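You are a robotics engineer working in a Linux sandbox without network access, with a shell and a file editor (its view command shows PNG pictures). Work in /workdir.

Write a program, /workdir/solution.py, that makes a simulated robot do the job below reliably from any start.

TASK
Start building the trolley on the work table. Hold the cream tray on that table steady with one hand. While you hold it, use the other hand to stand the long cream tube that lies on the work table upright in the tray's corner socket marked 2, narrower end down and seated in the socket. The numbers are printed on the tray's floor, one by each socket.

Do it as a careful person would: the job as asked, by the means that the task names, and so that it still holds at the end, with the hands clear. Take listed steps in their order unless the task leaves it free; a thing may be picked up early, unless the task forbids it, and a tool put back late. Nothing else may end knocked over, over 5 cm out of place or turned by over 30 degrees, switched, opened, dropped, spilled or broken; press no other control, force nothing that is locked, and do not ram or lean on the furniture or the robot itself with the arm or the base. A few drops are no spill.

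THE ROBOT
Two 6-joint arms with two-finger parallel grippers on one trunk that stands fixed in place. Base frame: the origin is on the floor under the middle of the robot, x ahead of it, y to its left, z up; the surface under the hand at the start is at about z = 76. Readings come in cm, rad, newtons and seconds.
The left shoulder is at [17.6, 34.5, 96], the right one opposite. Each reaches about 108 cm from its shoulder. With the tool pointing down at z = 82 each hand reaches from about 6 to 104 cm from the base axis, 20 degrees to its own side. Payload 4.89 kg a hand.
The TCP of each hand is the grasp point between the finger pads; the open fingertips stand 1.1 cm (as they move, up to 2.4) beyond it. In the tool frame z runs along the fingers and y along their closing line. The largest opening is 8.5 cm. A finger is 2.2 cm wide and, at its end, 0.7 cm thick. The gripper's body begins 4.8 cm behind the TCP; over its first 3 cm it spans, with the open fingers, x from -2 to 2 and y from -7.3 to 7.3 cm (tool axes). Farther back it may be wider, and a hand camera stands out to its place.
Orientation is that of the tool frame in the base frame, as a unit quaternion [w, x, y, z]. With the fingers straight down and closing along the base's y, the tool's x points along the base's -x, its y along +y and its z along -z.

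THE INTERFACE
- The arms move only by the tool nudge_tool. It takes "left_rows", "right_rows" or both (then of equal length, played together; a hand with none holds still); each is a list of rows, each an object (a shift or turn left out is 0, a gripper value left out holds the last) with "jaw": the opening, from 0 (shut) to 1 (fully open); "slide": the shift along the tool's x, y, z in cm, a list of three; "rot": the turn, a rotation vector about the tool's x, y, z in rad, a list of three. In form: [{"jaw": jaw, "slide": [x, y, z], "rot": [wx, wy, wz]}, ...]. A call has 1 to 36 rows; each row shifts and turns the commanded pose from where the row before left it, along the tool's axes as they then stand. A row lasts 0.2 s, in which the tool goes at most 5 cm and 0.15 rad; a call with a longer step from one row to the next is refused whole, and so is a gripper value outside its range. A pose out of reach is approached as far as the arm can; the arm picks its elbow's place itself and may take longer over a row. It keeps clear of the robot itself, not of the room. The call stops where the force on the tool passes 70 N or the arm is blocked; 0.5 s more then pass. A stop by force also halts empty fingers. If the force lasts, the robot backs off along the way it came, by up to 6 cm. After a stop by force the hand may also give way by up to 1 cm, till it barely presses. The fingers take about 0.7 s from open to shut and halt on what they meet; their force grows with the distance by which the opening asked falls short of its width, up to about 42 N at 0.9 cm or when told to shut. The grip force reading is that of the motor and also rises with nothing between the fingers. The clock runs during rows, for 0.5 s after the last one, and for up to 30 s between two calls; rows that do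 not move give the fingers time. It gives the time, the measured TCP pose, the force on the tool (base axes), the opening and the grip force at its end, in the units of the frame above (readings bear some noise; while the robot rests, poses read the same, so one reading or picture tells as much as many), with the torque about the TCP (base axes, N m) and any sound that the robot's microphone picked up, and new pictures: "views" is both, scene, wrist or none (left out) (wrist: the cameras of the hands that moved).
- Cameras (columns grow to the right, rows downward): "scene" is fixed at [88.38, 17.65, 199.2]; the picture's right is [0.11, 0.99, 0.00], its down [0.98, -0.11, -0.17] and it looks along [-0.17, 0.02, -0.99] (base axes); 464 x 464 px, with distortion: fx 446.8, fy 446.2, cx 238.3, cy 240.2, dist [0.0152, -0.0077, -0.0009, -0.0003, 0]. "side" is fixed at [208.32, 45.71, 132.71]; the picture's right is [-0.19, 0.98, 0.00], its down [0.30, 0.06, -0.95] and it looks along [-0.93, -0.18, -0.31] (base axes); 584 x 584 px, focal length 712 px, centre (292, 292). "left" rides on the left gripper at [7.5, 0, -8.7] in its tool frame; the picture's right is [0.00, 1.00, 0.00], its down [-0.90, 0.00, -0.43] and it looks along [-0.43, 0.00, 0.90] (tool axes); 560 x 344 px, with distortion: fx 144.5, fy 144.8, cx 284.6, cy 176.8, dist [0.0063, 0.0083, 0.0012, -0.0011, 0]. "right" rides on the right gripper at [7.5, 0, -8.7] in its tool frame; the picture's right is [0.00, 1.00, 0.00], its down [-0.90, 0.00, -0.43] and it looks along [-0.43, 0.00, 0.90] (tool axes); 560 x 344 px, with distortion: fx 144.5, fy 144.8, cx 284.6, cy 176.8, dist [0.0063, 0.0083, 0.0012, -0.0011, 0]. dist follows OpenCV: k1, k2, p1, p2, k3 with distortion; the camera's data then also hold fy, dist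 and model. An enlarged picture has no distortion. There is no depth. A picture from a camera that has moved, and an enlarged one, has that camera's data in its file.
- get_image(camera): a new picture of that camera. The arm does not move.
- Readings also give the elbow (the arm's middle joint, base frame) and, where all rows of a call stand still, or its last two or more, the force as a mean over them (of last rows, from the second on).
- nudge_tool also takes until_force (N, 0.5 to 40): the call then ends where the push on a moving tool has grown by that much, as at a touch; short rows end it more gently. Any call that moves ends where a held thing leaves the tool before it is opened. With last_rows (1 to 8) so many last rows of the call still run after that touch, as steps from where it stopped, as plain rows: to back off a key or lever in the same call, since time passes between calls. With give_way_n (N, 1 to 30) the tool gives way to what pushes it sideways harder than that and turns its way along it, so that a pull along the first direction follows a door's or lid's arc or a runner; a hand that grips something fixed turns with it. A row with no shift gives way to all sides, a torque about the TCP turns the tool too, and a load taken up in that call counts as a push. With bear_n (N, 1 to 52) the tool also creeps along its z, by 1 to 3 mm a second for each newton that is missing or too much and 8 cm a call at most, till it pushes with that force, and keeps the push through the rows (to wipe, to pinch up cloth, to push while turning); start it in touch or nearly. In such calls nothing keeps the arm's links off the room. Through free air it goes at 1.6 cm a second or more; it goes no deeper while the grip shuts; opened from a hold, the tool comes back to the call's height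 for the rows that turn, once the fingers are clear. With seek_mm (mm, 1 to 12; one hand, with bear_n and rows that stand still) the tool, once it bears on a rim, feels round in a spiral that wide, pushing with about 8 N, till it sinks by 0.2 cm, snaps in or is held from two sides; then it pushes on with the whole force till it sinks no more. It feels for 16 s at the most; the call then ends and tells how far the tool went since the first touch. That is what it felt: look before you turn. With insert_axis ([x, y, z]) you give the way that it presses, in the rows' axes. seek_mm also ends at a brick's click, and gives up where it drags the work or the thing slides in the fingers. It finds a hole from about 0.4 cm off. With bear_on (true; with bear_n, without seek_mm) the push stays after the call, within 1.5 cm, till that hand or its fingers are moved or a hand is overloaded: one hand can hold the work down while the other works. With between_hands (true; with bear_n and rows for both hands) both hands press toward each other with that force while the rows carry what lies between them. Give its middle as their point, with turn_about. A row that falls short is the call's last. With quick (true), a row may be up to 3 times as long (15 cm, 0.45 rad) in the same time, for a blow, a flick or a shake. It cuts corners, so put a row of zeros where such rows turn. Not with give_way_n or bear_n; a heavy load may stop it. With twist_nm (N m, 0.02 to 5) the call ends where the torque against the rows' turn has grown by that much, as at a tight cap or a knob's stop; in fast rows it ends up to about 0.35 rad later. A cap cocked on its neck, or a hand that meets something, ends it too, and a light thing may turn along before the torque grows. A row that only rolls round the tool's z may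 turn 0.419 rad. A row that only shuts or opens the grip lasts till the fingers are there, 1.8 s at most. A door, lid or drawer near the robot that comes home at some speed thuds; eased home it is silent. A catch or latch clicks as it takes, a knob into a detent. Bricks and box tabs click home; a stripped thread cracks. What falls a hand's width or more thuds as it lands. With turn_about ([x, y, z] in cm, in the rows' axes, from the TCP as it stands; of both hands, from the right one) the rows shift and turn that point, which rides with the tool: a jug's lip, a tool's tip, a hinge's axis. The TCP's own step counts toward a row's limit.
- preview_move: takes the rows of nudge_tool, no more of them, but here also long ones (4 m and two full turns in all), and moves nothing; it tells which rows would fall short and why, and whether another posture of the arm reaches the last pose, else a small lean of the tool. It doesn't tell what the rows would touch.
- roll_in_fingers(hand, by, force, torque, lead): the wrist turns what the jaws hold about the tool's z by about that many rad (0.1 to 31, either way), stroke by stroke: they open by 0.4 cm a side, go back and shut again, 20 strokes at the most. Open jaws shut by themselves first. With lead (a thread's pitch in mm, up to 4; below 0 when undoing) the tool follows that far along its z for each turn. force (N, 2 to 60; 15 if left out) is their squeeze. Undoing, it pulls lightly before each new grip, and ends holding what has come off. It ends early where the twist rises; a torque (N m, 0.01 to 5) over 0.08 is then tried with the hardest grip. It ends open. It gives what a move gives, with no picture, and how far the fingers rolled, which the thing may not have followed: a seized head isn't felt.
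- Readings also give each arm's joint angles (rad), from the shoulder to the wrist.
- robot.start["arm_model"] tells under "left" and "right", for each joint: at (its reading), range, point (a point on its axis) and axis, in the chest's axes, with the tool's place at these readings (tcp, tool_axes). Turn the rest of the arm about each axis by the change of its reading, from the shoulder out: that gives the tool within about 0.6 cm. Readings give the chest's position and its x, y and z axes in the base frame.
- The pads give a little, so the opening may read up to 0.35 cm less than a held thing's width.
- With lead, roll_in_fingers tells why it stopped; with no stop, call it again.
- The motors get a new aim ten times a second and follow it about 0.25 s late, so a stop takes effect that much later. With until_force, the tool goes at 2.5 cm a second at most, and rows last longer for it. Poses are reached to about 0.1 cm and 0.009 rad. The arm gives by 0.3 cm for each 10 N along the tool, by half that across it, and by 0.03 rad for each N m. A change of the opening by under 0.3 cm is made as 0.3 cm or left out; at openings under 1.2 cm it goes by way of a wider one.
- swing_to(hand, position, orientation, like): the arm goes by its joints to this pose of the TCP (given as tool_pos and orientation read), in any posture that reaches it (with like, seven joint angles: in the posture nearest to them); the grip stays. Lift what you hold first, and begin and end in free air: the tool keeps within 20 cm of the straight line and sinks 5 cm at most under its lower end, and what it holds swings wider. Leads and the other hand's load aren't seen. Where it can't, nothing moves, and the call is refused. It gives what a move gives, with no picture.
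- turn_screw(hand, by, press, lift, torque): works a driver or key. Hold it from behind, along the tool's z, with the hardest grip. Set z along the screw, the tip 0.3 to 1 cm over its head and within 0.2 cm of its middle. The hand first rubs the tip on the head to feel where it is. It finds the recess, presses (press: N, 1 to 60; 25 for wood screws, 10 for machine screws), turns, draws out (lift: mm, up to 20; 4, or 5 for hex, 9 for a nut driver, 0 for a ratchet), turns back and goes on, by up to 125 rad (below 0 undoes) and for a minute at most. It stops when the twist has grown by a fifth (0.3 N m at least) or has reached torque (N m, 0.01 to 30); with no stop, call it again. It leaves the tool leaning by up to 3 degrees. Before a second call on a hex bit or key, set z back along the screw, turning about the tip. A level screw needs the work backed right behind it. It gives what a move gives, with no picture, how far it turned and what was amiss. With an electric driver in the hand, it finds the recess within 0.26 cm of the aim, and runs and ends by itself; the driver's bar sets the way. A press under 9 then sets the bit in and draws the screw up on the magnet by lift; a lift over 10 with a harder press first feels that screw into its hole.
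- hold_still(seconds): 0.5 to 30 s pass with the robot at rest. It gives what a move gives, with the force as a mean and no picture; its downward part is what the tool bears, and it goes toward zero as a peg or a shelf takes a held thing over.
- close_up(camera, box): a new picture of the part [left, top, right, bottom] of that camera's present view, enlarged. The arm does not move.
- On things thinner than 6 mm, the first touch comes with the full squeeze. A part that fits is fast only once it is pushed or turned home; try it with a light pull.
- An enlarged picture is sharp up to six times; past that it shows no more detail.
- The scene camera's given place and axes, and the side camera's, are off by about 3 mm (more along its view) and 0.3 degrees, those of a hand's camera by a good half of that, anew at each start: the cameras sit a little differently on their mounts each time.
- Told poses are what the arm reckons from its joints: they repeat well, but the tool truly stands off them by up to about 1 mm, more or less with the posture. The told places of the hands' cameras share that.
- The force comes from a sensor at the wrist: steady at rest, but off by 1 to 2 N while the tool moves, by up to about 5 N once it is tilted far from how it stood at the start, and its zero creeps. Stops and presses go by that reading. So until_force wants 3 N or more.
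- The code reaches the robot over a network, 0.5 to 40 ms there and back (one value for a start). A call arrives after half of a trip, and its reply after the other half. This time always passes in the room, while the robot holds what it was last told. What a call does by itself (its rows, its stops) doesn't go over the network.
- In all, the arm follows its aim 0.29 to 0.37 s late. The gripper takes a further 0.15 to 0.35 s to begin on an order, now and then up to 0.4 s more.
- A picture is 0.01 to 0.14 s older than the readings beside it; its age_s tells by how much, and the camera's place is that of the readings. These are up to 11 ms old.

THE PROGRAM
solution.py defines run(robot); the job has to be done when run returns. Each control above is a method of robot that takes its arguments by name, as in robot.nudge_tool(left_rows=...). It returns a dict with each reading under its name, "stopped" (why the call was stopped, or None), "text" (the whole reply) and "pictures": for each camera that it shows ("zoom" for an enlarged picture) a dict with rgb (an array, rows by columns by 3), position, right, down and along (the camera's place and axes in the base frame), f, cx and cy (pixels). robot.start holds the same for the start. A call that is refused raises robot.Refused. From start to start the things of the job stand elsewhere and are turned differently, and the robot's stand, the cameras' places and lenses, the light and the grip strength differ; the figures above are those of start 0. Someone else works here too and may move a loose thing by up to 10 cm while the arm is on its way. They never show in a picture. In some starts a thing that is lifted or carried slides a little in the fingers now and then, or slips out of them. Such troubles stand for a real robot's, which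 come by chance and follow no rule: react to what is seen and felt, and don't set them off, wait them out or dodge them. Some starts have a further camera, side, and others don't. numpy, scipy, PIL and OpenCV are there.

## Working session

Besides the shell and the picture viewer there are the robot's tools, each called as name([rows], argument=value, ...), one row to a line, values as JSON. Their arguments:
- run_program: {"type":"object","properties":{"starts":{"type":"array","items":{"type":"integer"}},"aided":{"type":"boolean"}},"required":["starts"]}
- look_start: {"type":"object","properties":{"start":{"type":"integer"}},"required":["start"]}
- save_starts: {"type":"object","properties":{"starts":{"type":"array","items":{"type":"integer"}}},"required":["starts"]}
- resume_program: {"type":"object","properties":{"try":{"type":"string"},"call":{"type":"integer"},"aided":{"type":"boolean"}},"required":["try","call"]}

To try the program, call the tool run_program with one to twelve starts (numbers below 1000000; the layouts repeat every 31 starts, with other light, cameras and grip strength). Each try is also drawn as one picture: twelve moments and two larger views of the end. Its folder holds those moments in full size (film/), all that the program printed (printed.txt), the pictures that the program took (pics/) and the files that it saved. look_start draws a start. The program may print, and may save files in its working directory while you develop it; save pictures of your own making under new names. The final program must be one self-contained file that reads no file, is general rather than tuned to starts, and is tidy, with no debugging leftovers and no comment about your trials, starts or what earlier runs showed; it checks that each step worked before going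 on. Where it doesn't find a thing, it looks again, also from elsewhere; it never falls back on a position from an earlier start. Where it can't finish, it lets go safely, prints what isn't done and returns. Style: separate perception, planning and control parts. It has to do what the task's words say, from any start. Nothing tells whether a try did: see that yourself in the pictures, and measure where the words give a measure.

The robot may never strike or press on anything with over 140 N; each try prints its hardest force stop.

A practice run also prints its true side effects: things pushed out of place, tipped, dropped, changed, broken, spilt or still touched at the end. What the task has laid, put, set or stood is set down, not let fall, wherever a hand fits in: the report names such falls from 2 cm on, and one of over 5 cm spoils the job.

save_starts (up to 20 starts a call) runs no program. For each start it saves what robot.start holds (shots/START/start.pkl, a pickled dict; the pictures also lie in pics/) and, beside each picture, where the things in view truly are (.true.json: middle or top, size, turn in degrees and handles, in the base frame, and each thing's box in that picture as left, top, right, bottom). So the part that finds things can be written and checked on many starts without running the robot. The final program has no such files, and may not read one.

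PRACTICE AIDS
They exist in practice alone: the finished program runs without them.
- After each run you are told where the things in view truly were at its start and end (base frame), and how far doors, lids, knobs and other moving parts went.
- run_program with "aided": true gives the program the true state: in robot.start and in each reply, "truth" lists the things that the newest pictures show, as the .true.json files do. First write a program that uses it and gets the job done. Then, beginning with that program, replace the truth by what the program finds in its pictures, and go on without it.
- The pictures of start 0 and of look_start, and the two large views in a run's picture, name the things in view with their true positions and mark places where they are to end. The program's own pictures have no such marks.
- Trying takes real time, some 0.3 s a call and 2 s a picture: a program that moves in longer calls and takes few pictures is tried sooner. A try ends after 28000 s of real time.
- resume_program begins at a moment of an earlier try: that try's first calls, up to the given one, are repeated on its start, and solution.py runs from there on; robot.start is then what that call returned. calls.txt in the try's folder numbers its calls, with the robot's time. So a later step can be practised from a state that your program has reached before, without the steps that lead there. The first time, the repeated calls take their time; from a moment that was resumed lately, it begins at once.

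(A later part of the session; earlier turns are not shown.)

```bash
cd /workdir/dev; ls; wc -l parts/*.py; awk 'length>100 {print FILENAME": "FNR": "length}' parts/*.py; cat build.py; cat dbg.py; cat summ.py
```

```text
_built.py
build.py
col.py
common.py
dbg.py
dbg2.py
ed.py
exp1.py
exp10.py
exp11.py
exp2.py
exp3.py
exp4.py
exp5.py
exp6.py
exp7.py
exp8.py
exp9.py
exp_resume.py
feas.py
final_047.py
final_051.py
kin0.py
meas.py
mkresume.py
o_3107.png
parts
parts_025
parts_033
parts_034
parts_047
parts_051
pr.py
summ.py
t_cross.py
t_cross2.py
t_cross_lib.py
t_dig.py
t_in2.py
t_in3.py
t_in4.py
t_in5.py
t_inhand.py
t_intray.py
t_mc.py
t_mouth2.py
t_off.py
t_plan.py
t_plan2.py
t_plan3.py
t_plan4.py
t_rank.py
t_ring.py
t_rough.py
t_rough_lib.py
t_seat.py
t_slips.py
t_top.py
t_top2.py
t_wall.py
t_wrist.py
v_wall.png
viz.py
   42 parts/00_head.py
  205 parts/10_geometry.py
  697 parts/20_perception.py
  612 parts/30_planning.py
   55 parts/40_control.py
  416 parts/50_job.py
 2027 total
parts/30_planning.py: 324: 102
parts/30_planning.py: 447: 104
import sys,glob
def source(skip=(),extra=''):
    return ''.join(open(f).read() for f in sorted(glob.glob('/workdir/dev/parts/*.py')) if not any(k in f for k in skip))+extra
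def module(skip=()):
    import types
    src=source(skip); open('/workdir/dev/_built.py','w').write(src)
    import importlib,_built; importlib.reload(_built); return _built
if __name__=='__main__':
    extra=''.join('\n\n'+open(f).read() for f in sys.argv[1:])
    open('/workdir/solution.py','w').write(source(extra=extra))
def _dbg():
    import functools,time,builtins
    log=open('log.txt','w')
    def print(*a): builtins.print(*a,file=log,flush=True)
    def both(*a):
        print(*a)
        if not str(a[0]).startswith(('Trouble','The tube stands')): builtins.print(' '.join(map(str,a))[:110])
    globals()['print']=both
    def f(x):
        if isinstance(x,Tube): return f'Tube({np.round(x.tip,2)},{np.round(x.heading,3)})'
        if isinstance(x,Tray): return f'Tray({np.round(x.middle[:2],2)},{np.degrees(x.yaw):.1f},s={np.round(x.socket[:2],2)})'
        if isinstance(x,Pose): return f'Pose({np.round(x.place,2)},z={np.round(x.axes[:,2],2)})'
        if isinstance(x,Grip): return f'Grip({x.from_tip},{np.degrees(x.lean):.0f},{x.camera_to},{x.jaws})'
        if isinstance(x,Roles): return f'Roles({x.stander},{np.degrees(x.facing):.0f},{x.cost:.2f})'
        if isinstance(x,Fit): return f'Fit({f(x.thing)} '+' '.join(f'{p}={x.count(p)}/{(x.seen&(x.parts==p)).sum()}:{x.error(p):.2f}' for p in dict.fromkeys(x.parts))+')'
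        if isinstance(x,np.ndarray): return str(np.round(x,2)) if x.size<7 else 'arr'
        if isinstance(x,(tuple,list)): return '('+', '.join(map(f,x[:5]))+')'
        if isinstance(x,float): return f'{x:.2f}'
        return str(x) if x is None or isinstance(x,(str,int,bool,np.bool_)) else type(x).__name__
    depth=[0]; pics=[0]
    def wrap(c,n,before=True):
        g=getattr(c,n) if c else globals()[n]
        @functools.wraps(g)
        def w(*a,**k):
            pad='  '*depth[0]
            if before: print(f'{pad}{n} '+' '.join(map(f,a[1:])))
            depth[0]+=1
            try: r=g(*a,**k)
            finally: depth[0]-=1
            if r is not None or not before: print(f'{pad}{n} -> {f(r)}')
            return r
        if c: setattr(c,n,w)
        else: globals()[n]=w
    for n in 'roll lower learn_from_rim is_caught withdraw survey measure_held take lay put_back hold_tray find_mouth enter press_home stand is_done nudge_free'.split():
        if hasattr(Job,n): wrap(Job,n)
    for n in 'find_tray find_tube tube_under tube_in tray_under mouth_and_tip is_standing is_seated'.split():
        if hasattr(Eyes,n): wrap(Eyes,n,False)
    wrap(None,'refine',False); wrap(None,'gap_darkness',False)
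    g=Driver._nudge
    def nudge(self,**k):
        r=g(self,**k); R=self.readings
        for h in HANDS:
            if h+'_rows' in k: print('  '*depth[0]+f"| t={R['t']} {h} n={len(k[h+'_rows'])} {R[h+'_tool_pos']} F={R[h+'_wrist_force']} w={R[h+'_grip_width']} g={R[h+'_gripper_force']} {(r or '')[:40]}",*[l for l in R['text'].split('\n') if 'sound' in l or 'hear' in l])
        return r
    Driver._nudge=nudge
    v=View.__init__
    def vi(self,p,c):
        v(self,p,c); pics[0]+=1; print('  '*depth[0]+f'# pic {pics[0]} {c} f={p["f"]:.0f}')
    View.__init__=vi
_dbg()
import glob,re,sys,collections
tot=collections.Counter()
for f in sorted(sum((glob.glob(f'/workdir/runs/{a}*/log.txt') for a in sys.argv[1:]),[])):
    L=[l for l in open(f).read().split('\n') if l]; ev=[]; top=''; last=''; prev=''
    for i,l in enumerate(L):
        if l.startswith(('stand ','take ','roll ','lay ')): top=l.split()[0]; ev+= ['ROLL'] if top=='roll' else ['relay'] if top=='lay' else []
        if '|' in l: last=l
        if l.strip().startswith(('learn_from','put_back')): ev.append(l.split()[0].upper())
        if l.startswith(('Trying','Trouble')):
            m=re.search(r'n=(\d+).*row (\d+).*the held',last)
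            if m and 'held thing' in l:
                e='slip:lift' if 'was stopped' in l else f'slip:{top}{m[2]}/{m[1]}'
                tot['slip:lift' if 'lift' in e else 'slip:lay' if top=='lay' else 'slip:stand%d'%(int(m[2])*3//(int(m[1])+1))]+=1
            else: e='{'+l.split(': ')[1][:36]+'}'; tot[e]+=1
            ev.append(e)
    print(f.split('/')[3],'OK' if L[-1].startswith('The tube stands') else 'FAIL',' '.join(ev))
for k,v in tot.most_common(): print(v,k)
```

```bash
cd /workdir/dev; diff -r parts_051 parts
```

```text
diff -r parts_051/30_planning.py parts/30_planning.py
15a16,18
> ROLLING_COST = 40.0             # for each row in which a falling tube would roll away
> CARRYING_PACE = (3.0, 0.1)      # the longest shift and turn of one row
> EMPTY_PACE = (4.0, 0.12)
222a226,231
> def holding_pose(held, tube, axes):
>     """The tool pose, turned as little as possible from these axes, that has the held tube there."""
>     axes = turn_onto(axes @ held.heading, tube.heading) @ axes
>     return Pose(tube.tip - axes @ held.tip, axes)
> 
> 
225,227c234
<     axes = leaning_axes(-UP, level(facing), GRIP_LEAN)
<     axes = turn_onto(axes @ held.heading, -UP) @ axes
<     return Pose(tip - axes @ held.tip, axes)
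---
>     return holding_pose(held, Tube(tip, -UP), leaning_axes(-UP, level(facing), GRIP_LEAN))
289a297,326
> def carrying_rows(start, goal):
>     return (np.linalg.norm(start.step_to(goal), axis=1) / CARRYING_PACE).max()
> 
> 
> def would_roll(tube, tray, room):
>     """Whether the tube, falling from here, would topple, glance off a wall or miss the table."""
>     if tray.distance_outside(tube.middle) < -3:
>         return False
>     if tube.heading[2] < -0.7:
>         return True
>     if tray.distance_outside(tube.points()).min() > 1:
>         return room.around(tube.middle) < 3
>     beyond = abs((tube.middle - tray.middle) @ tray.axes)[:2] - SOCKET_GRID
>     squareness = abs(level(azimuth(tube.heading)) @ tray.axes[:, beyond.argmax()])
>     return squareness < 0.995 or beyond.min() > -6
> 
> 
> def wall_crossings(tray):
>     """Ways to take the tube end first over a wall: the tube outside and inside, and a cost."""
>     for axis, sign, tip_to, share, dip, outside, inside in itertools.product(
>             (0, 1), (1, -1), (1, -1), np.linspace(-1, 1, 5), np.radians([0, 20, 35]),
>             (21, 16, 11), (7, 3)):
>         normal, along = sign * tray.axes[:, axis], tray.axes[:, 1 - axis]
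>         gate = SOCKET_GRID[axis] * normal + share * (SOCKET_GRID[1 - axis] - 8) * along
>         heading = np.cos(dip) * tip_to * normal - np.sin(dip) * UP
>         tip = tray.middle + gate + heading * TUBE_LENGTH / 2
>         tip[2] = RIM_Z + 3 + TUBE_RADIUS
>         yield [Tube(tip + out * normal, heading) for out in (outside, -inside)], 40 * dip - 2 * inside
> 
> 
387,389c424
<             chain = self.reach(hand, poses)
<             if chain and self._strain(hand, chain) < 2.5 and all(
<                     self._gaps(hand, q, self.fixtures[hand], held).min() > 2 for q in chain):
---
>             if self._can_hold(hand, held, poses):
392a428,470
>     def _can_hold(self, hand, held, poses):
>         """Whether the arm reaches these poses with ease, and has room there for the held tube."""
>         chain = self.reach(hand, poses)
>         return bool(chain) and self._strain(hand, chain) < 2.5 and all(
>             self._gaps(hand, q, self.fixtures[hand], held).min() > 2 for q in chain)
> 
>     def _sweeps(self, hand, start, goal):
>         """Joint angles along those sweeps from one pose to another that the arm can follow."""
>         for arch, long_way in itertools.product((0, 2, 4, 7), (False, True)):
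>             chain = self.reach(hand, start.sweep_to(goal, arch, long_way))
>             if chain and np.abs(np.diff(chain, axis=0)).max() < 0.35:
>                 yield chain
> 
>     def _carrying_cost(self, hand, held, start, goal, tray, room):
>         """The rows of a sweep with the held tube, with a surcharge where it would roll away."""
>         chain = next(self._sweeps(hand, start, goal), None)
>         if chain is None:
>             return 30 * ROLLING_COST
>         poses = [self.arms[hand].pose(q) for q in chain]
>         return sum(carrying_rows(a, b) * (1 + ROLLING_COST * would_roll(held.carried_by(b), tray, room))
>                    for a, b in zip(poses, poses[1:]))
> 
>     def crossing(self, hand, grip, held, start, goal, tray, room):
>         """The poses, if any, by way of which the tube is best taken into or out of the tray."""
>         leaves, enters = (tray.distance_outside(held.carried_by(pose).middle) < 0
>                           for pose in (start, goal))
>         if leaves == enters:
>             return []
>         ways = []
>         for tubes, cost in wall_crossings(tray):
>             poses = [holding_pose(held, tube, grip.pose(tube).axes) for tube in tubes]
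>             way = [start, *(poses[::-1] if leaves else poses), goal]
>             if self.reach(hand, poses):
>                 ways.append((cost + sum(map(carrying_rows, way, way[1:])), cost, way))
>         best, best_cost = [], self._carrying_cost(hand, held, start, goal, tray, room)
>         for least_cost, cost, way in sorted(ways, key=by_cost):
>             if least_cost < best_cost and self._can_hold(hand, held, way[1:3]):
>                 cost += sum(self._carrying_cost(hand, held, a, b, tray, room)
>                             for a, b in zip(way, way[1:]))
>                 if cost < best_cost:
>                     best, best_cost = way[1:3], cost
>         return best
> 
503,506c581,582
<             for arch, long_way in itertools.product((0, 2, 4, 7) if held else (), (False, True)):
<                 chain = self.reach(hand, arm.pose(start).sweep_to(arm.pose(goal), arch, long_way))
<                 if chain and np.abs(np.diff(chain, axis=0)).max() < 0.35:
<                     yield chain
---
>             if held:
>                 yield from self._sweeps(hand, arm.pose(start), arm.pose(goal))
diff -r parts_051/50_job.py parts/50_job.py
8,9d7
< CARRYING_PACE = (3.0, 0.1)      # the longest shift and turn of one row
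< EMPTY_PACE = (4.0, 0.12)
194a193,200
>     def carry(self, goal):
>         """Takes the lying tube to a pose; over a wall of the tray it goes end first."""
>         hand = self.carrier
>         for pose in self.planner.crossing(hand, self.grip, self.held, self.driver.pose(hand), goal,
>                                           self.tray, self.room):
>             self.travel(hand, pose)
>         self.travel(hand, goal)
> 
201c207
<             self.travel(hand, pose.shifted(LOOK_HEIGHT * UP))
---
>             self.carry(pose.shifted(LOOK_HEIGHT * UP))
321c327,330
<         for pose in self.planner.raising_poses(hand, self.held, self.tray, roles.facing):
---
>         first, *further = self.planner.raising_poses(hand, self.held, self.tray, roles.facing) + [
>             waiting_pose(self.held, self.tray, roles.facing, roles.waiting_tilt)]
>         self.carry(first)
>         for pose in further:
323d331
<         self.travel(hand, waiting_pose(self.held, self.tray, roles.facing, roles.waiting_tilt))
```

```bash
cd /workdir/dev; cat parts/00_head.py parts/30_planning.py | head -330
```

```text
"""Stand the trolley's tube in socket 2 of its tray while the other hand holds the tray.

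The file has five parts: geometry, perception, planning, control and the job itself.
Lengths are in cm, angles in rad, forces in N, and places in the robot's base frame.
"""
import contextlib
import itertools
from dataclasses import dataclass, replace

import cv2
import numpy as np
from scipy import ndimage
from scipy.optimize import least_squares
from scipy.spatial.transform import Rotation

HANDS = ("left", "right")
UP = np.array([0.0, 0.0, 1.0])
WANTED_SOCKET = 2

TABLE_Z = 76.0
TUBE_LENGTH = 34.0
TUBE_RADIUS = 1.765
SPIGOT_LENGTH = 2.0
SPIGOT_RADIUS = 1.565
SOCKET_GRID = (16.5, 25.0)      # half distances between the sockets
MOUTH_RADIUS = 1.72
CHAMFER = 0.12
FLOOR_Z = TABLE_Z + 1.1         # the tray's floor
RIM_Z = TABLE_Z + 4.5
WALL_MIDDLE = 0.7               # how far a wall's middle stands outside the socket grid
WALL_OUTSIDE = 1.57             # and its outer face
FULL_OPENING = 8.5


class Trouble(Exception):
    """A step did not work; the message says what was seen or felt."""


class DeadEnd(Trouble):
    """There is nothing to try as things lie."""


# ======================================================================================
# Planning
# ======================================================================================

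REAL_JOINTS = [0, 1, 3, 4, 5, 6]
JOINT_LEVERS = [3, 3, 2, 1.3, 1.3, 0.7]         # how much each joint moves the links beyond it
DETOUR_SHARES = [1, 0.6, 0.8, 0.6, 0.4, 0.6]    # how much each joint takes part in a detour
CAMERA_IN_TOOL = np.array([7.5, 0.0, -8.7])
GRIP_LEAN = np.radians(30)      # the fingers lean toward the tip, so the hand's camera sees it
GRIP_FROM_TIP = 12.0
GRIP_ABOVE_AXIS = 1.0
LOOK_HEIGHT = 9.0
HOVER = 3.2                     # the tip's height over the rim while the socket is measured
WAITING_TILTS = ((np.radians(15), 0.0), (0.0, 0.6))     # each with its cost
LEAVING_COST = 3.0              # for carrying the tube out over the tray's wall
ROLLING_COST = 40.0             # for each row in which a falling tube would roll away
CARRYING_PACE = (3.0, 0.1)      # the longest shift and turn of one row
EMPTY_PACE = (4.0, 0.12)
NARROW_OPENING = 5.0
FINGERTIPS_ON_TOP = 3.4         # this far above a grip, the shut fingers touch the tube's top
TRUNK_POLE = capsule([-2.0, 0.0, 80.0], [-2.0, 0.0, 175.0], 6.0)[None]


def by_cost(option):
    return option[0]


def other_hand(hand):
    return HANDS[1 - HANDS.index(hand)]


class Arm:
    """Closed-form kinematics of one arm, elbow up, and a capsule model of its links."""

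    def __init__(self, start, hand):
        model = start["arm_model"][hand]
        points = np.array(model["point"])[REAL_JOINTS] + start["chest position"]
        axes = np.array(model["axis"])[REAL_JOINTS]
        tcp = np.array(model["tcp"]) + start["chest position"]
        self.side = np.sign(axes[0, 2])
        self.base = points[0]
        self.upper = np.linalg.norm(np.cross(points[2] - points[1], axes[1]))
        self.fore = np.linalg.norm(np.cross(points[3] - points[2], axes[1]))
        self.offset = (points[4] - points[0]) @ axes[1]
        self.wrist = abs((points[5] - points[4]) @ axes[4])
        self.hand = abs((tcp - points[4]) @ axes[5])
        self.limits = np.array(model["range"])[REAL_JOINTS] + [0.1, -0.1]
        self.limits[2, 0] = 0.22
        self.limits[4] = (0.45, np.pi - 0.45)

    def _chain(self, q):
        """The tool's pose, the elbow, the wrist, the elbow's axis and the wrist link's way."""
        out = level(self.side * q[0])
        across = level(self.side * q[0] + np.pi / 2)
        elbow = self.base + self.upper * (np.sin(q[1]) * out + np.cos(q[1]) * UP)
        bend = q[1] + q[2]
        wrist = elbow + self.fore * (np.sin(bend) * out + np.cos(bend) * UP)
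        pitch = bend - q[3]
        link = np.cos(pitch) * out - np.sin(pitch) * UP
        normal = np.sin(pitch) * out + np.cos(pitch) * UP
        z = -np.sin(q[4]) * normal + self.side * np.cos(q[4]) * across
        beside = -np.sin(q[4]) * across - self.side * np.cos(q[4]) * normal
        x = -np.cos(q[5]) * link - self.side * np.sin(q[5]) * beside
        y = self.side * np.sin(q[5]) * link - np.cos(q[5]) * beside
        place = wrist + self.offset * across + self.wrist * link + self.hand * z
        return Pose(place, np.column_stack([x, y, z])), elbow, wrist, across, link

    def pose(self, q):
        return self._chain(q)[0]

    def joints(self, pose):
        """The joint angles for a pose, or None where it is out of reach."""
        x, z = pose.axes[:, 0], pose.axes[:, 2]
        centre = pose.place - self.hand * z - self.base
        radius = np.hypot(centre[0], centre[1])
        if radius < abs(self.offset) + 8:
            return None
        swing = azimuth(centre) - np.arcsin(self.offset / radius)
        out, across = level(swing), level(swing + np.pi / 2)
        size = np.hypot(z @ out, z[2])
        if size < 0.2:
            return None
        link = (z @ out * UP - z[2] * out) / size
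        wrist = centre - self.wrist * link
        forward, height = wrist @ out, wrist[2]
        cosine = ((forward ** 2 + height ** 2 - self.upper ** 2 - self.fore ** 2)
                  / (2 * self.upper * self.fore))
        if abs(cosine) > 1:
            return None
        elbow = np.arccos(cosine)
        shoulder = (np.arctan2(forward, height)
                    - np.arctan2(self.fore * np.sin(elbow), self.upper + self.fore * cosine))
        pitch = shoulder + elbow - np.arctan2(-link[2], link @ out)
        beside = (z @ across * z - across) / size
        q = np.array([self.side * swing, shoulder, elbow, (pitch + 1.3) % (2 * np.pi) - 1.3,
                      np.arctan2(size, self.side * z @ across),
                      np.arctan2(-self.side * x @ beside, -x @ link)])
        return q if np.all((q >= self.limits[:, 0]) & (q <= self.limits[:, 1])) else None

    def strain(self, q):
        """A cost that grows as the arm is stretched or its joints near their ends."""
        span = np.sqrt(self.upper ** 2 + self.fore ** 2 + 2 * self.upper * self.fore * np.cos(q[2]))
        spare = self.upper + self.fore - span
        return (4 / (spare + 0.5) + 0.6 * (q[4] - np.pi / 2) ** 2 + 0.03 * abs(q[5])
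                + 3 * max(0, abs(q[5]) - 2.6) + 3 * max(0, q[2] - 2.4))

    def body(self, q, jaws=FULL_OPENING):
        """Capsules from the shoulder out; the last three are the camera and the fingers."""
        pose, elbow, wrist, across, link = self._chain(q)
        inward = self.side * across
        _, y, z = pose.axes.T
        tcp, bend = pose.place, wrist + self.offset * across
        camera = tcp + pose.axes @ CAMERA_IN_TOOL
        root, tip = (jaws / 2 + 1.25) * y, (jaws / 2 + 0.35) * y
        ends = tcp + (1.8 - 1.2 * (jaws / FULL_OPENING) ** 3) * z   # shut fingers reach farther
        return np.array([
            capsule(self.base, self.base + 15 * inward, 7.0),
            capsule(self.base + 13.8 * inward, elbow + 13.8 * inward, 6.0),
            capsule(elbow, elbow + 16 * inward, 6.5),
            capsule(elbow, wrist, 5.0),
            capsule(wrist - 2 * inward, bend, 4.5),
            capsule(bend - 2 * link, bend + self.wrist * link, 4.5),
            capsule(tcp - (self.hand + 2) * z, tcp - 10 * z, 4.3),
            capsule(tcp - 6 * z - 5 * y, tcp - 6 * z + 5 * y, 2.4),
            capsule(camera - y, camera + y, 2.6),
            capsule(tcp - 4 * z - root, ends - tip, 1.1),
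            capsule(tcp - 4 * z + root, ends + tip, 1.1)])

    @property
    def park(self):
        """A posture beside the work, out of the other arm's way and the cameras' view."""
        return np.array([-0.85, -0.25, 1.95, 1.70, np.pi / 2, -0.3])


def lowest(capsules):
    return float((np.minimum(capsules[:, 2], capsules[:, 5]) - capsules[:, 6]).min())


def leaning_axes(along, approach, lean):
    """Tool axes with the camera toward along and the fingers leaning that way from approach."""
    x = np.cos(lean) * along - np.sin(lean) * approach
    z = np.sin(lean) * along + np.cos(lean) * approach
    return np.column_stack([x, np.cross(z, x), z])


@dataclass(frozen=True, eq=False)
class Grip:
    """A way to take the tube: where, how far leaning, the camera to which end, how wide open.

    With a skew, the hand stands turned against the tube, which the jaws swing in as they shut.
    """
    from_tip: float
    lean: float
    camera_to: int = 1
    jaws: float = FULL_OPENING
    skew: float = 0.0

    def pose(self, tube):
        approach = unit(tube.heading[2] * tube.heading - UP)
        along = turn_matrix(self.skew * approach) @ tube.heading
        return Pose(tube.at(self.from_tip) - GRIP_ABOVE_AXIS * approach,
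                    leaning_axes(self.camera_to * along, approach, self.lean))

    @property
    def shut(self):
        return replace(self, skew=0.0)

    @property
    def held(self):
        """The tube in the tool's frame."""
        tube = lying_tube(np.zeros(3), 0.0)
        return tube.seen_from(self.shut.pose(tube))


STANDING_GRIP = Grip(GRIP_FROM_TIP, GRIP_LEAN)


@dataclass(frozen=True, eq=False)
class Misgrip:
    """A grip that didn't get the tube, and isn't to be repeated."""
    hand: str
    jaws: float
    pose: Pose

    def is_like(self, hand, jaws, pose):
        return ((hand, jaws) == (self.hand, self.jaws)
                and np.linalg.norm(pose.place - self.pose.place) < 2
                and pose.axes[:, 0] @ self.pose.axes[:, 0] > 0.9)


def moving_grips():
    """Grips for moving the tube on the table, each with a cost for being awkward."""
    jaws_and_skews = ((FULL_OPENING, 0.0), (NARROW_OPENING, 0.0),
                      (FULL_OPENING, 0.22), (FULL_OPENING, -0.22))
    for from_end, lean, camera_to, (jaws, skew) in itertools.product(
            np.arange(8.0, 30.0, 3.0), (30, 42, 52, 20, 0, -20), (1, -1), jaws_and_skews):
        from_tip = from_end if camera_to > 0 else TUBE_LENGTH - from_end
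        cost = ((from_end - 16) ** 2 / 30 + abs(lean - 30) / 20 + (FULL_OPENING - jaws) / 7
                + 5 * abs(skew))
        yield Grip(from_tip, np.radians(lean), camera_to, jaws, skew), cost


@dataclass(frozen=True, eq=False)
class Hold:
    """A way to hold the tray, in the tray's own axes."""
    local: Pose

    def pose(self, tray):
        return Pose(tray.outward(self.local.place), tray.axes @ self.local.axes)


@dataclass(frozen=True, eq=False)
class Roles:
    """Which hand stands the tube, from which side, and how the other holds the tray."""
    stander: str
    facing: float
    waiting_tilt: float
    hold: Hold
    cost: float

    @property
    def holder(self):
        return other_hand(self.stander)


def holding_pose(held, tube, axes):
    """The tool pose, turned as little as possible from these axes, that has the held tube there."""
    axes = turn_onto(axes @ held.heading, tube.heading) @ axes
    return Pose(tube.tip - axes @ held.tip, axes)


def standing_pose(held, tip, facing):
    """The tool pose that has the held tube upright with its tip at this place."""
    return holding_pose(held, Tube(tip, -UP), leaning_axes(-UP, level(facing), GRIP_LEAN))


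def tilted_pose(held, tip, facing, toward, tilt):
    """The same, but with the tube's upper end tilted toward a direction."""
    return standing_pose(held, tip, facing).turned(turn_matrix(tilt * np.cross(UP, toward)), tip)


def waiting_pose(held, tray, facing, tilt):
    """The tool pose that has the tube near the socket, leaning in over the tray."""
    inward = unit(tray.middle - tray.socket)
    return tilted_pose(held, tray.socket + 4 * UP + 6 * inward, facing, inward, tilt)


def feeling_offset(touches):
    """Where to aim beside the mouth's middle after so many touches on its rim: on a spiral."""
    return 0.14 * np.sqrt(max(0, touches - 1)) * level(2.4 * touches)


def backing_off(facing):
    """The shift that takes the opened fingers away from the standing tube."""
    return 3 * UP - 9 * level(facing)


def lookout_pose(base, target):
    """A pose high over the table from which the hand's camera sees the area around a target."""
    forward = level(azimuth(target - base))
    reach = np.clip((target - base) @ forward - 15, 35, 75)
    return Pose(np.r_[(base + reach * forward)[:2], TABLE_Z + 42],
                leaning_axes(-forward, -UP, np.radians(-20)))


def table_places(near, tray, room):
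    """Ways to lay the tube on bare table, each with a cost for crowding."""
    for dx, dy in itertools.product(np.arange(-55, 56, 5.0), repeat=2):
        if room.around(near.middle + [dx, dy, 0]) < 5:
            continue
        for angle in np.radians(np.arange(0, 360, 15)):
            laid = lying_tube(near.middle + [dx, dy, 0], angle)
            points = laid.points()
            space = min(room.around(points).min(), tray.distance_outside(points).min())
            if space >= 5:
                yield laid, 0.03 * max(0, 12 - space) ** 2


def tray_places(tray):
    """Ways to lay the tube on the tray's floor, each with a cost for crowding."""
    for x, y, angle in grid_of((9, 3), (4, 2), (np.pi, np.pi / 18)):
        laid = lying_tube(tray.outward([x, y, 0]), angle)
        space = -tray.distance_outside(laid.points()).max() - WALL_OUTSIDE
        if space >= 4:
            yield tray.resting(laid), 0.1 * max(0, 7 - space) ** 2


def free_places(near, tray, room):
```

```bash
cd /workdir/dev; sed -n 285,612p parts/30_planning.py
```

```text
            yield tray.resting(laid), 0.1 * max(0, 7 - space) ** 2


def free_places(near, tray, room):
    """Ways to lay the tube down, with their costs. A tube in the tray rather stays there."""
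    places = list(table_places(near, tray, room))
    if tray.distance_outside(near.middle) < 0:
        places = [(laid, cost + LEAVING_COST) for laid, cost in places] + list(tray_places(tray))
    return [(laid, cost + 0.025 * level_distance(laid.middle, near.middle)
             + 0.15 * angle_between(laid.heading, near.heading)) for laid, cost in places]


def carrying_rows(start, goal):
    return (np.linalg.norm(start.step_to(goal), axis=1) / CARRYING_PACE).max()


def would_roll(tube, tray, room):
    """Whether the tube, falling from here, would topple, glance off a wall or miss the table."""
    if tray.distance_outside(tube.middle) < -3:
        return False
    if tube.heading[2] < -0.7:
        return True
    if tray.distance_outside(tube.points()).min() > 1:
        return room.around(tube.middle) < 3
    beyond = abs((tube.middle - tray.middle) @ tray.axes)[:2] - SOCKET_GRID
    squareness = abs(level(azimuth(tube.heading)) @ tray.axes[:, beyond.argmax()])
    return squareness < 0.995 or beyond.min() > -6


def wall_crossings(tray):
    """Ways to take the tube end first over a wall: the tube outside and inside, and a cost."""
    for axis, sign, tip_to, share, dip, outside, inside in itertools.product(
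            (0, 1), (1, -1), (1, -1), np.linspace(-1, 1, 5), np.radians([0, 20, 35]),
            (21, 16, 11), (7, 3)):
        normal, along = sign * tray.axes[:, axis], tray.axes[:, 1 - axis]
        gate = SOCKET_GRID[axis] * normal + share * (SOCKET_GRID[1 - axis] - 8) * along
        heading = np.cos(dip) * tip_to * normal - np.sin(dip) * UP
        tip = tray.middle + gate + heading * TUBE_LENGTH / 2
        tip[2] = RIM_Z + 3 + TUBE_RADIUS
        yield [Tube(tip + out * normal, heading) for out in (outside, -inside)], 40 * dip - 2 * inside


def wall_holds():
    """Grips on the tray's walls with some wall in the camera's view, and a cost for leaning."""
    for axis, sign in itertools.product((0, 1), (1, -1)):
        normal, along = sign * np.eye(3)[axis], np.eye(3)[1 - axis]
        span = SOCKET_GRID[1 - axis] - 6.0
        for offset, camera_to, lean, tilt in itertools.product(
                np.linspace(-span, span, 7), (1, -1), (-15, 0, 15, 25, 35, 45, 52), (0, 6, 12)):
            if SOCKET_GRID[1 - axis] - camera_to * offset < 10 + 0.2 * lean:
                continue
            place = normal * (SOCKET_GRID[axis] + WALL_MIDDLE) + along * offset - 0.7 * UP
            approach = -np.cos(np.radians(tilt)) * UP - np.sin(np.radians(tilt)) * normal
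            axes = leaning_axes(camera_to * along, approach, np.radians(lean))
            yield Hold(Pose(place, axes)), abs(lean) / 60 + tilt / 3


class Planner:
    """Chooses grips, places and collision-free routes for the two arms."""

    def __init__(self, start):
        self.arms = {hand: Arm(start, hand) for hand in HANDS}
        self.fixtures = {other_hand(hand): np.vstack([arm.body(arm.park), TRUNK_POLE])
                         for hand, arm in self.arms.items()}
        self.random = np.random.default_rng(0)
        self.misgrips = []

    def reach(self, hand, poses):
        """Joint angles for poses that follow one another closely, or None if one fails."""
        chain = []
        for pose in poses:
            q = self.arms[hand].joints(pose)
            if q is None or (chain and abs(q[5] - chain[-1][5]) > 2.0):
                return None
            chain.append(q)
        return chain

    def _strain(self, hand, chain):
        return max(self.arms[hand].strain(q) for q in chain)

    def standing_chain(self, hand, tray, facing, tilt):
        """Joint angles with the tube seated, hovering, waiting, and let go of."""
        seated = standing_pose(STANDING_GRIP.held, tray.socket - SPIGOT_LENGTH * UP, facing)
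        return self.reach(hand, [seated, seated.shifted(7 * UP),
                                 waiting_pose(STANDING_GRIP.held, tray, facing, tilt),
                                 seated.shifted(backing_off(facing))])

    def roles(self, tray, stander):
        """The best way for this hand to stand the tube while the other holds, or None."""
        holder = other_hand(stander)
        arm, holder_arm = self.arms[stander], self.arms[holder]
        stands = []
        facings = azimuth(tray.socket - arm.base) + np.radians(np.arange(-70, 71, 7))
        for facing, (tilt, cost) in itertools.product(facings, WAITING_TILTS):
            chain = self.standing_chain(stander, tray, facing, tilt)
            if chain:
                body = np.vstack([arm.body(q) for q in chain] + [
                    STANDING_GRIP.held.carried_by(arm.pose(q)).body() for q in chain[1:3]])
                stands.append((cost + self._strain(stander, chain), facing, tilt, body))
        if not stands:
            return None
        holds = []
        for hold, cost in wall_holds():
            pose = hold.pose(tray)
            chain = self.reach(holder, [pose, pose.shifted(LOOK_HEIGHT * UP)])
            if chain and np.linalg.norm(pose.place - tray.socket) > 15:
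                holds.append((cost + self._strain(holder, chain), hold, chain))
        best = None
        for hold_cost, hold, chain in sorted(holds, key=by_cost):
            if best and hold_cost + min(entry[0] for entry in stands) >= best.cost:
                break
            bodies = [holder_arm.body(q) for q in chain]
            if lowest(bodies[0][:-2]) < RIM_Z - 0.3:
                continue
            for stand_cost, facing, tilt, body in stands:
                if best and hold_cost + stand_cost >= best.cost:
                    continue
                gap = capsule_gap(np.vstack(bodies), body)
                cost = hold_cost + stand_cost + 0.25 * max(0, 12 - gap)
                if gap > 3 and (best is None or cost < best.cost):
                    best = Roles(stander, facing, tilt, hold, cost)
        return best

    def raising_poses(self, hand, held, tray, facing):
        """A lying and an upright pose between which the tube is raised; none if out of reach.

        They lie so that the tray would catch the tube, which rolls far on the bare table.
        """
        ahead = level(facing)
        waiting = held.carried_by(waiting_pose(held, tray, facing, 0.0)).tip
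        options, shifts = [], np.arange(-21, 22, 3)
        for dx, dy, tilt in itertools.product(shifts, shifts, (80, 65, 50)):
            spot = tray.middle + [dx, dy, 3.0]
            outside = tray.distance_outside(spot + np.array([[0], [12], [24]]) * ahead)
            poses = [tilted_pose(held, spot - 6 * ahead + 2 * UP, facing, ahead, np.radians(tilt)),
                     standing_pose(held, spot, facing)]
            options.append((np.maximum(outside + [8, 10, 4], 0).sum() + (80 - tilt) / 5
                            + 0.25 * np.linalg.norm(spot - waiting), poses))
        for _, poses in sorted(options, key=by_cost):
            if self._can_hold(hand, held, poses):
                return poses
        return []

    def _can_hold(self, hand, held, poses):
        """Whether the arm reaches these poses with ease, and has room there for the held tube."""
        chain = self.reach(hand, poses)
        return bool(chain) and self._strain(hand, chain) < 2.5 and all(
            self._gaps(hand, q, self.fixtures[hand], held).min() > 2 for q in chain)

    def _sweeps(self, hand, start, goal):
        """Joint angles along those sweeps from one pose to another that the arm can follow."""
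        for arch, long_way in itertools.product((0, 2, 4, 7), (False, True)):
            chain = self.reach(hand, start.sweep_to(goal, arch, long_way))
            if chain and np.abs(np.diff(chain, axis=0)).max() < 0.35:
                yield chain

    def _carrying_cost(self, hand, held, start, goal, tray, room):
        """The rows of a sweep with the held tube, with a surcharge where it would roll away."""
        chain = next(self._sweeps(hand, start, goal), None)
        if chain is None:
            return 30 * ROLLING_COST
        poses = [self.arms[hand].pose(q) for q in chain]
        return sum(carrying_rows(a, b) * (1 + ROLLING_COST * would_roll(held.carried_by(b), tray, room))
                   for a, b in zip(poses, poses[1:]))

    def crossing(self, hand, grip, held, start, goal, tray, room):
        """The poses, if any, by way of which the tube is best taken into or out of the tray."""
        leaves, enters = (tray.distance_outside(held.carried_by(pose).middle) < 0
                          for pose in (start, goal))
        if leaves == enters:
            return []
        ways = []
        for tubes, cost in wall_crossings(tray):
            poses = [holding_pose(held, tube, grip.pose(tube).axes) for tube in tubes]
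            way = [start, *(poses[::-1] if leaves else poses), goal]
            if self.reach(hand, poses):
                ways.append((cost + sum(map(carrying_rows, way, way[1:])), cost, way))
        best, best_cost = [], self._carrying_cost(hand, held, start, goal, tray, room)
        for least_cost, cost, way in sorted(ways, key=by_cost):
            if least_cost < best_cost and self._can_hold(hand, held, way[1:3]):
                cost += sum(self._carrying_cost(hand, held, a, b, tray, room)
                            for a, b in zip(way, way[1:]))
                if cost < best_cost:
                    best, best_cost = way[1:3], cost
        return best

    def grip_cost(self, hand, grip, tube, tray):
        """The cost of taking or laying the tube with this grip, or None if it can't be done."""
        pose = grip.pose(tube)
        chain = self.reach(hand, [pose, pose.shifted(LOOK_HEIGHT * UP)])
        if chain is None:
            return None
        for jaws in np.linspace(grip.jaws, min(grip.jaws, 2 * TUBE_RADIUS), 3):
            body = self.arms[hand].body(chain[0], jaws)
            if lowest(body[:-2]) < RIM_Z - 1.0 or capsule_gap(body[4:], tray.walls()) < -0.5:
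                return None
        if self._gaps(hand, chain[1], self.fixtures[hand], grip.held)[[0, 1, 3, 4]].min() < 2.0:
            return None
        if any(misgrip.is_like(hand, grip.jaws, pose) for misgrip in self.misgrips):
            return None
        return self._strain(hand, chain)

    def standing_grip(self, hand, tube, tray):
        """The grip with which this hand takes the tube to stand it, or None."""
        for jaws in (FULL_OPENING, NARROW_OPENING):
            grip = replace(STANDING_GRIP, jaws=jaws)
            if self.grip_cost(hand, grip, tube, tray) is not None:
                return grip
        return None

    def lay_place(self, hand, grip, near, tray, room):
        """The best free place for this hand to lay the tube down, or None."""
        options = [(cost + strain, laid) for laid, cost in free_places(near, tray, room)
                   if (strain := self.grip_cost(hand, grip, laid, tray)) is not None]
        return min(options, key=by_cost)[1] if options else None

    def relay(self, tube, tray, room, stander):
        """A hand, grip and free place to lay the tube so that stander can take it, or None."""
        takes = [(cost + strain, hand, grip) for hand in HANDS for grip, cost in moving_grips()
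                 if (strain := self.grip_cost(hand, grip, tube, tray)) is not None]
        places = [(cost + strain, laid) for laid, cost in free_places(tube, tray, room)
                  if (strain := self.grip_cost(stander, STANDING_GRIP, laid, tray)) is not None]
        takes = sorted(takes, key=by_cost)[:60]
        best, best_cost = None, np.inf
        for place_cost, laid in sorted(places, key=by_cost):
            for take_cost, hand, grip in takes:
                if place_cost + take_cost >= best_cost:
                    break
                lay_cost = self.grip_cost(hand, grip.shut, laid, tray)
                if lay_cost is None:
                    continue
                rolls = [self.arms[hand].joints(pose)[5]
                         for pose in (grip.pose(tube), grip.shut.pose(laid))]
                cost = place_cost + take_cost + lay_cost + 0.2 * abs(rolls[1] - rolls[0])
                if cost < best_cost:
                    best, best_cost = (hand, grip, laid), cost
        return best

    def roll(self, tube, tray, room):
        """A hand, how to set its shut fingers on the tube, and the way to roll it free; or None."""
        raised = Tube(tube.tip + FINGERTIPS_ON_TOP * UP, tube.heading)
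        grips = [(replace(grip, jaws=0.0), cost) for grip, cost in moving_grips()]
        options = [(cost + strain, hand, grip) for hand in HANDS for grip, cost in grips
                   if (strain := self.grip_cost(hand, grip, raised, tray)) is not None]
        if not options:
            return None

        def space(direction):
            points = tube.points() + 5 * direction
            outside = tray.distance_outside(points)
            return np.where(outside > 0, np.minimum(outside, room.around(points)),
                            -outside - WALL_OUTSIDE).mean()

        sideways = level(azimuth(tube.heading) + np.pi / 2)
        return *min(options, key=by_cost)[1:], max(sideways, -sideways, key=space)

    def is_stuck(self, tube):
        """Whether several grips have failed on the tube where it lies."""
        places = [misgrip.pose.place for misgrip in self.misgrips]
        return sum(capsule_gap(tube.body(), capsule(at, at, 0)[None]) < 1 for at in places) >= 3

    def _gaps(self, hand, q, obstacles, held):
        """A posture's gaps to the obstacles, to the arm itself, and to the height of the rim."""
        arm = self.arms[hand]
        body = arm.body(q)
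        gaps = [capsule_gap(body[2:], obstacles), capsule_gap(body[6:], body[[0, 1, 3]]) + 1.5,
                lowest(body[2:]) - RIM_Z]
        if held is None:
            return np.array(gaps)
        load = held.carried_by(arm.pose(q)).body()
        return np.array(gaps + [capsule_gap(load, obstacles), capsule_gap(load, body[:4]),
                                lowest(load) - RIM_Z])

    def route(self, hand, start, goal, obstacles, held=None):
        """Joint waypoints from start to goal that keep above the tray and clear of obstacles."""
        arm = self.arms[hand]
        obstacles = np.vstack([obstacles, TRUNK_POLE])
        at_goal = self._gaps(hand, goal, obstacles, held)
        if at_goal[::3].min() < 0.5:
            raise Trouble(f"something is where the {hand} arm should go")
        least = np.minimum(np.minimum(at_goal, self._gaps(hand, start, obstacles, held)), 2.5) - 0.3

        def is_clear(points):
                count = int(np.abs((b - a) * JOINT_LEVERS).sum() / 0.15) + 2
                if any((self._gaps(hand, q, obstacles, held) < least).any()
                       for q in np.linspace(a, b, count)):
                    return False
            return True

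        def raised(q, height):
            lifted = arm.joints(arm.pose(q).shifted(height * UP))
            return lifted if lifted is not None else q - [0, height / 90, 0, 0, 0, 0]

        def candidates():
            """Low arches for a held tube, then straight and raised ways, then detours by chance."""
            if held:
                yield from self._sweeps(hand, arm.pose(start), arm.pose(goal))
            yield [start, goal]
            for height in (4, 8, 14, 22):
                yield [start, raised((start + goal) / 2, height), goal]
                yield [start, raised(start, height), raised(goal, height), goal]
            for spread in np.linspace(0.1, 0.8, 300):
                shares = np.sort(self.random.random((self.random.integers(1, 3), 1)), axis=0)
                detours = self.random.normal(0, spread, (len(shares), 6)) * DETOUR_SHARES
                between = np.clip(start + (goal - start) * shares + detours, *arm.limits.T)
                yield [start, *between, goal]

        for points in candidates():
            if is_clear(points):
                return points
        raise Trouble(f"no clear route for the {hand} arm")

    def poses_along(self, hand, waypoints, stride, twist):
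        """Tool poses along joint waypoints, one for each row, starting and ending gently."""
        arm = self.arms[hand]
        postures = np.vstack([np.linspace(a, b, int(np.abs(b - a).max() / 0.05) + 2)
                              for a, b in zip(waypoints, waypoints[1:])])
        poses = [arm.pose(q) for q in postures]
        steps = np.linalg.norm([a.step_to(b) for a, b in zip(poses, poses[1:])], axis=2)
        rows = np.r_[0, np.cumsum((steps / [stride, twist]).max(1) + 1e-6)]
        count = int(rows[-1]) + 3
        speeds = np.minimum(np.minimum(np.arange(count) + 1, count - np.arange(count)), 2.5)
        times = np.cumsum(speeds) / speeds.sum() * rows[-1]
        joints = [np.interp(times, rows, joint) for joint in postures.T]
        return [arm.pose(q) for q in np.transpose(joints)]
```

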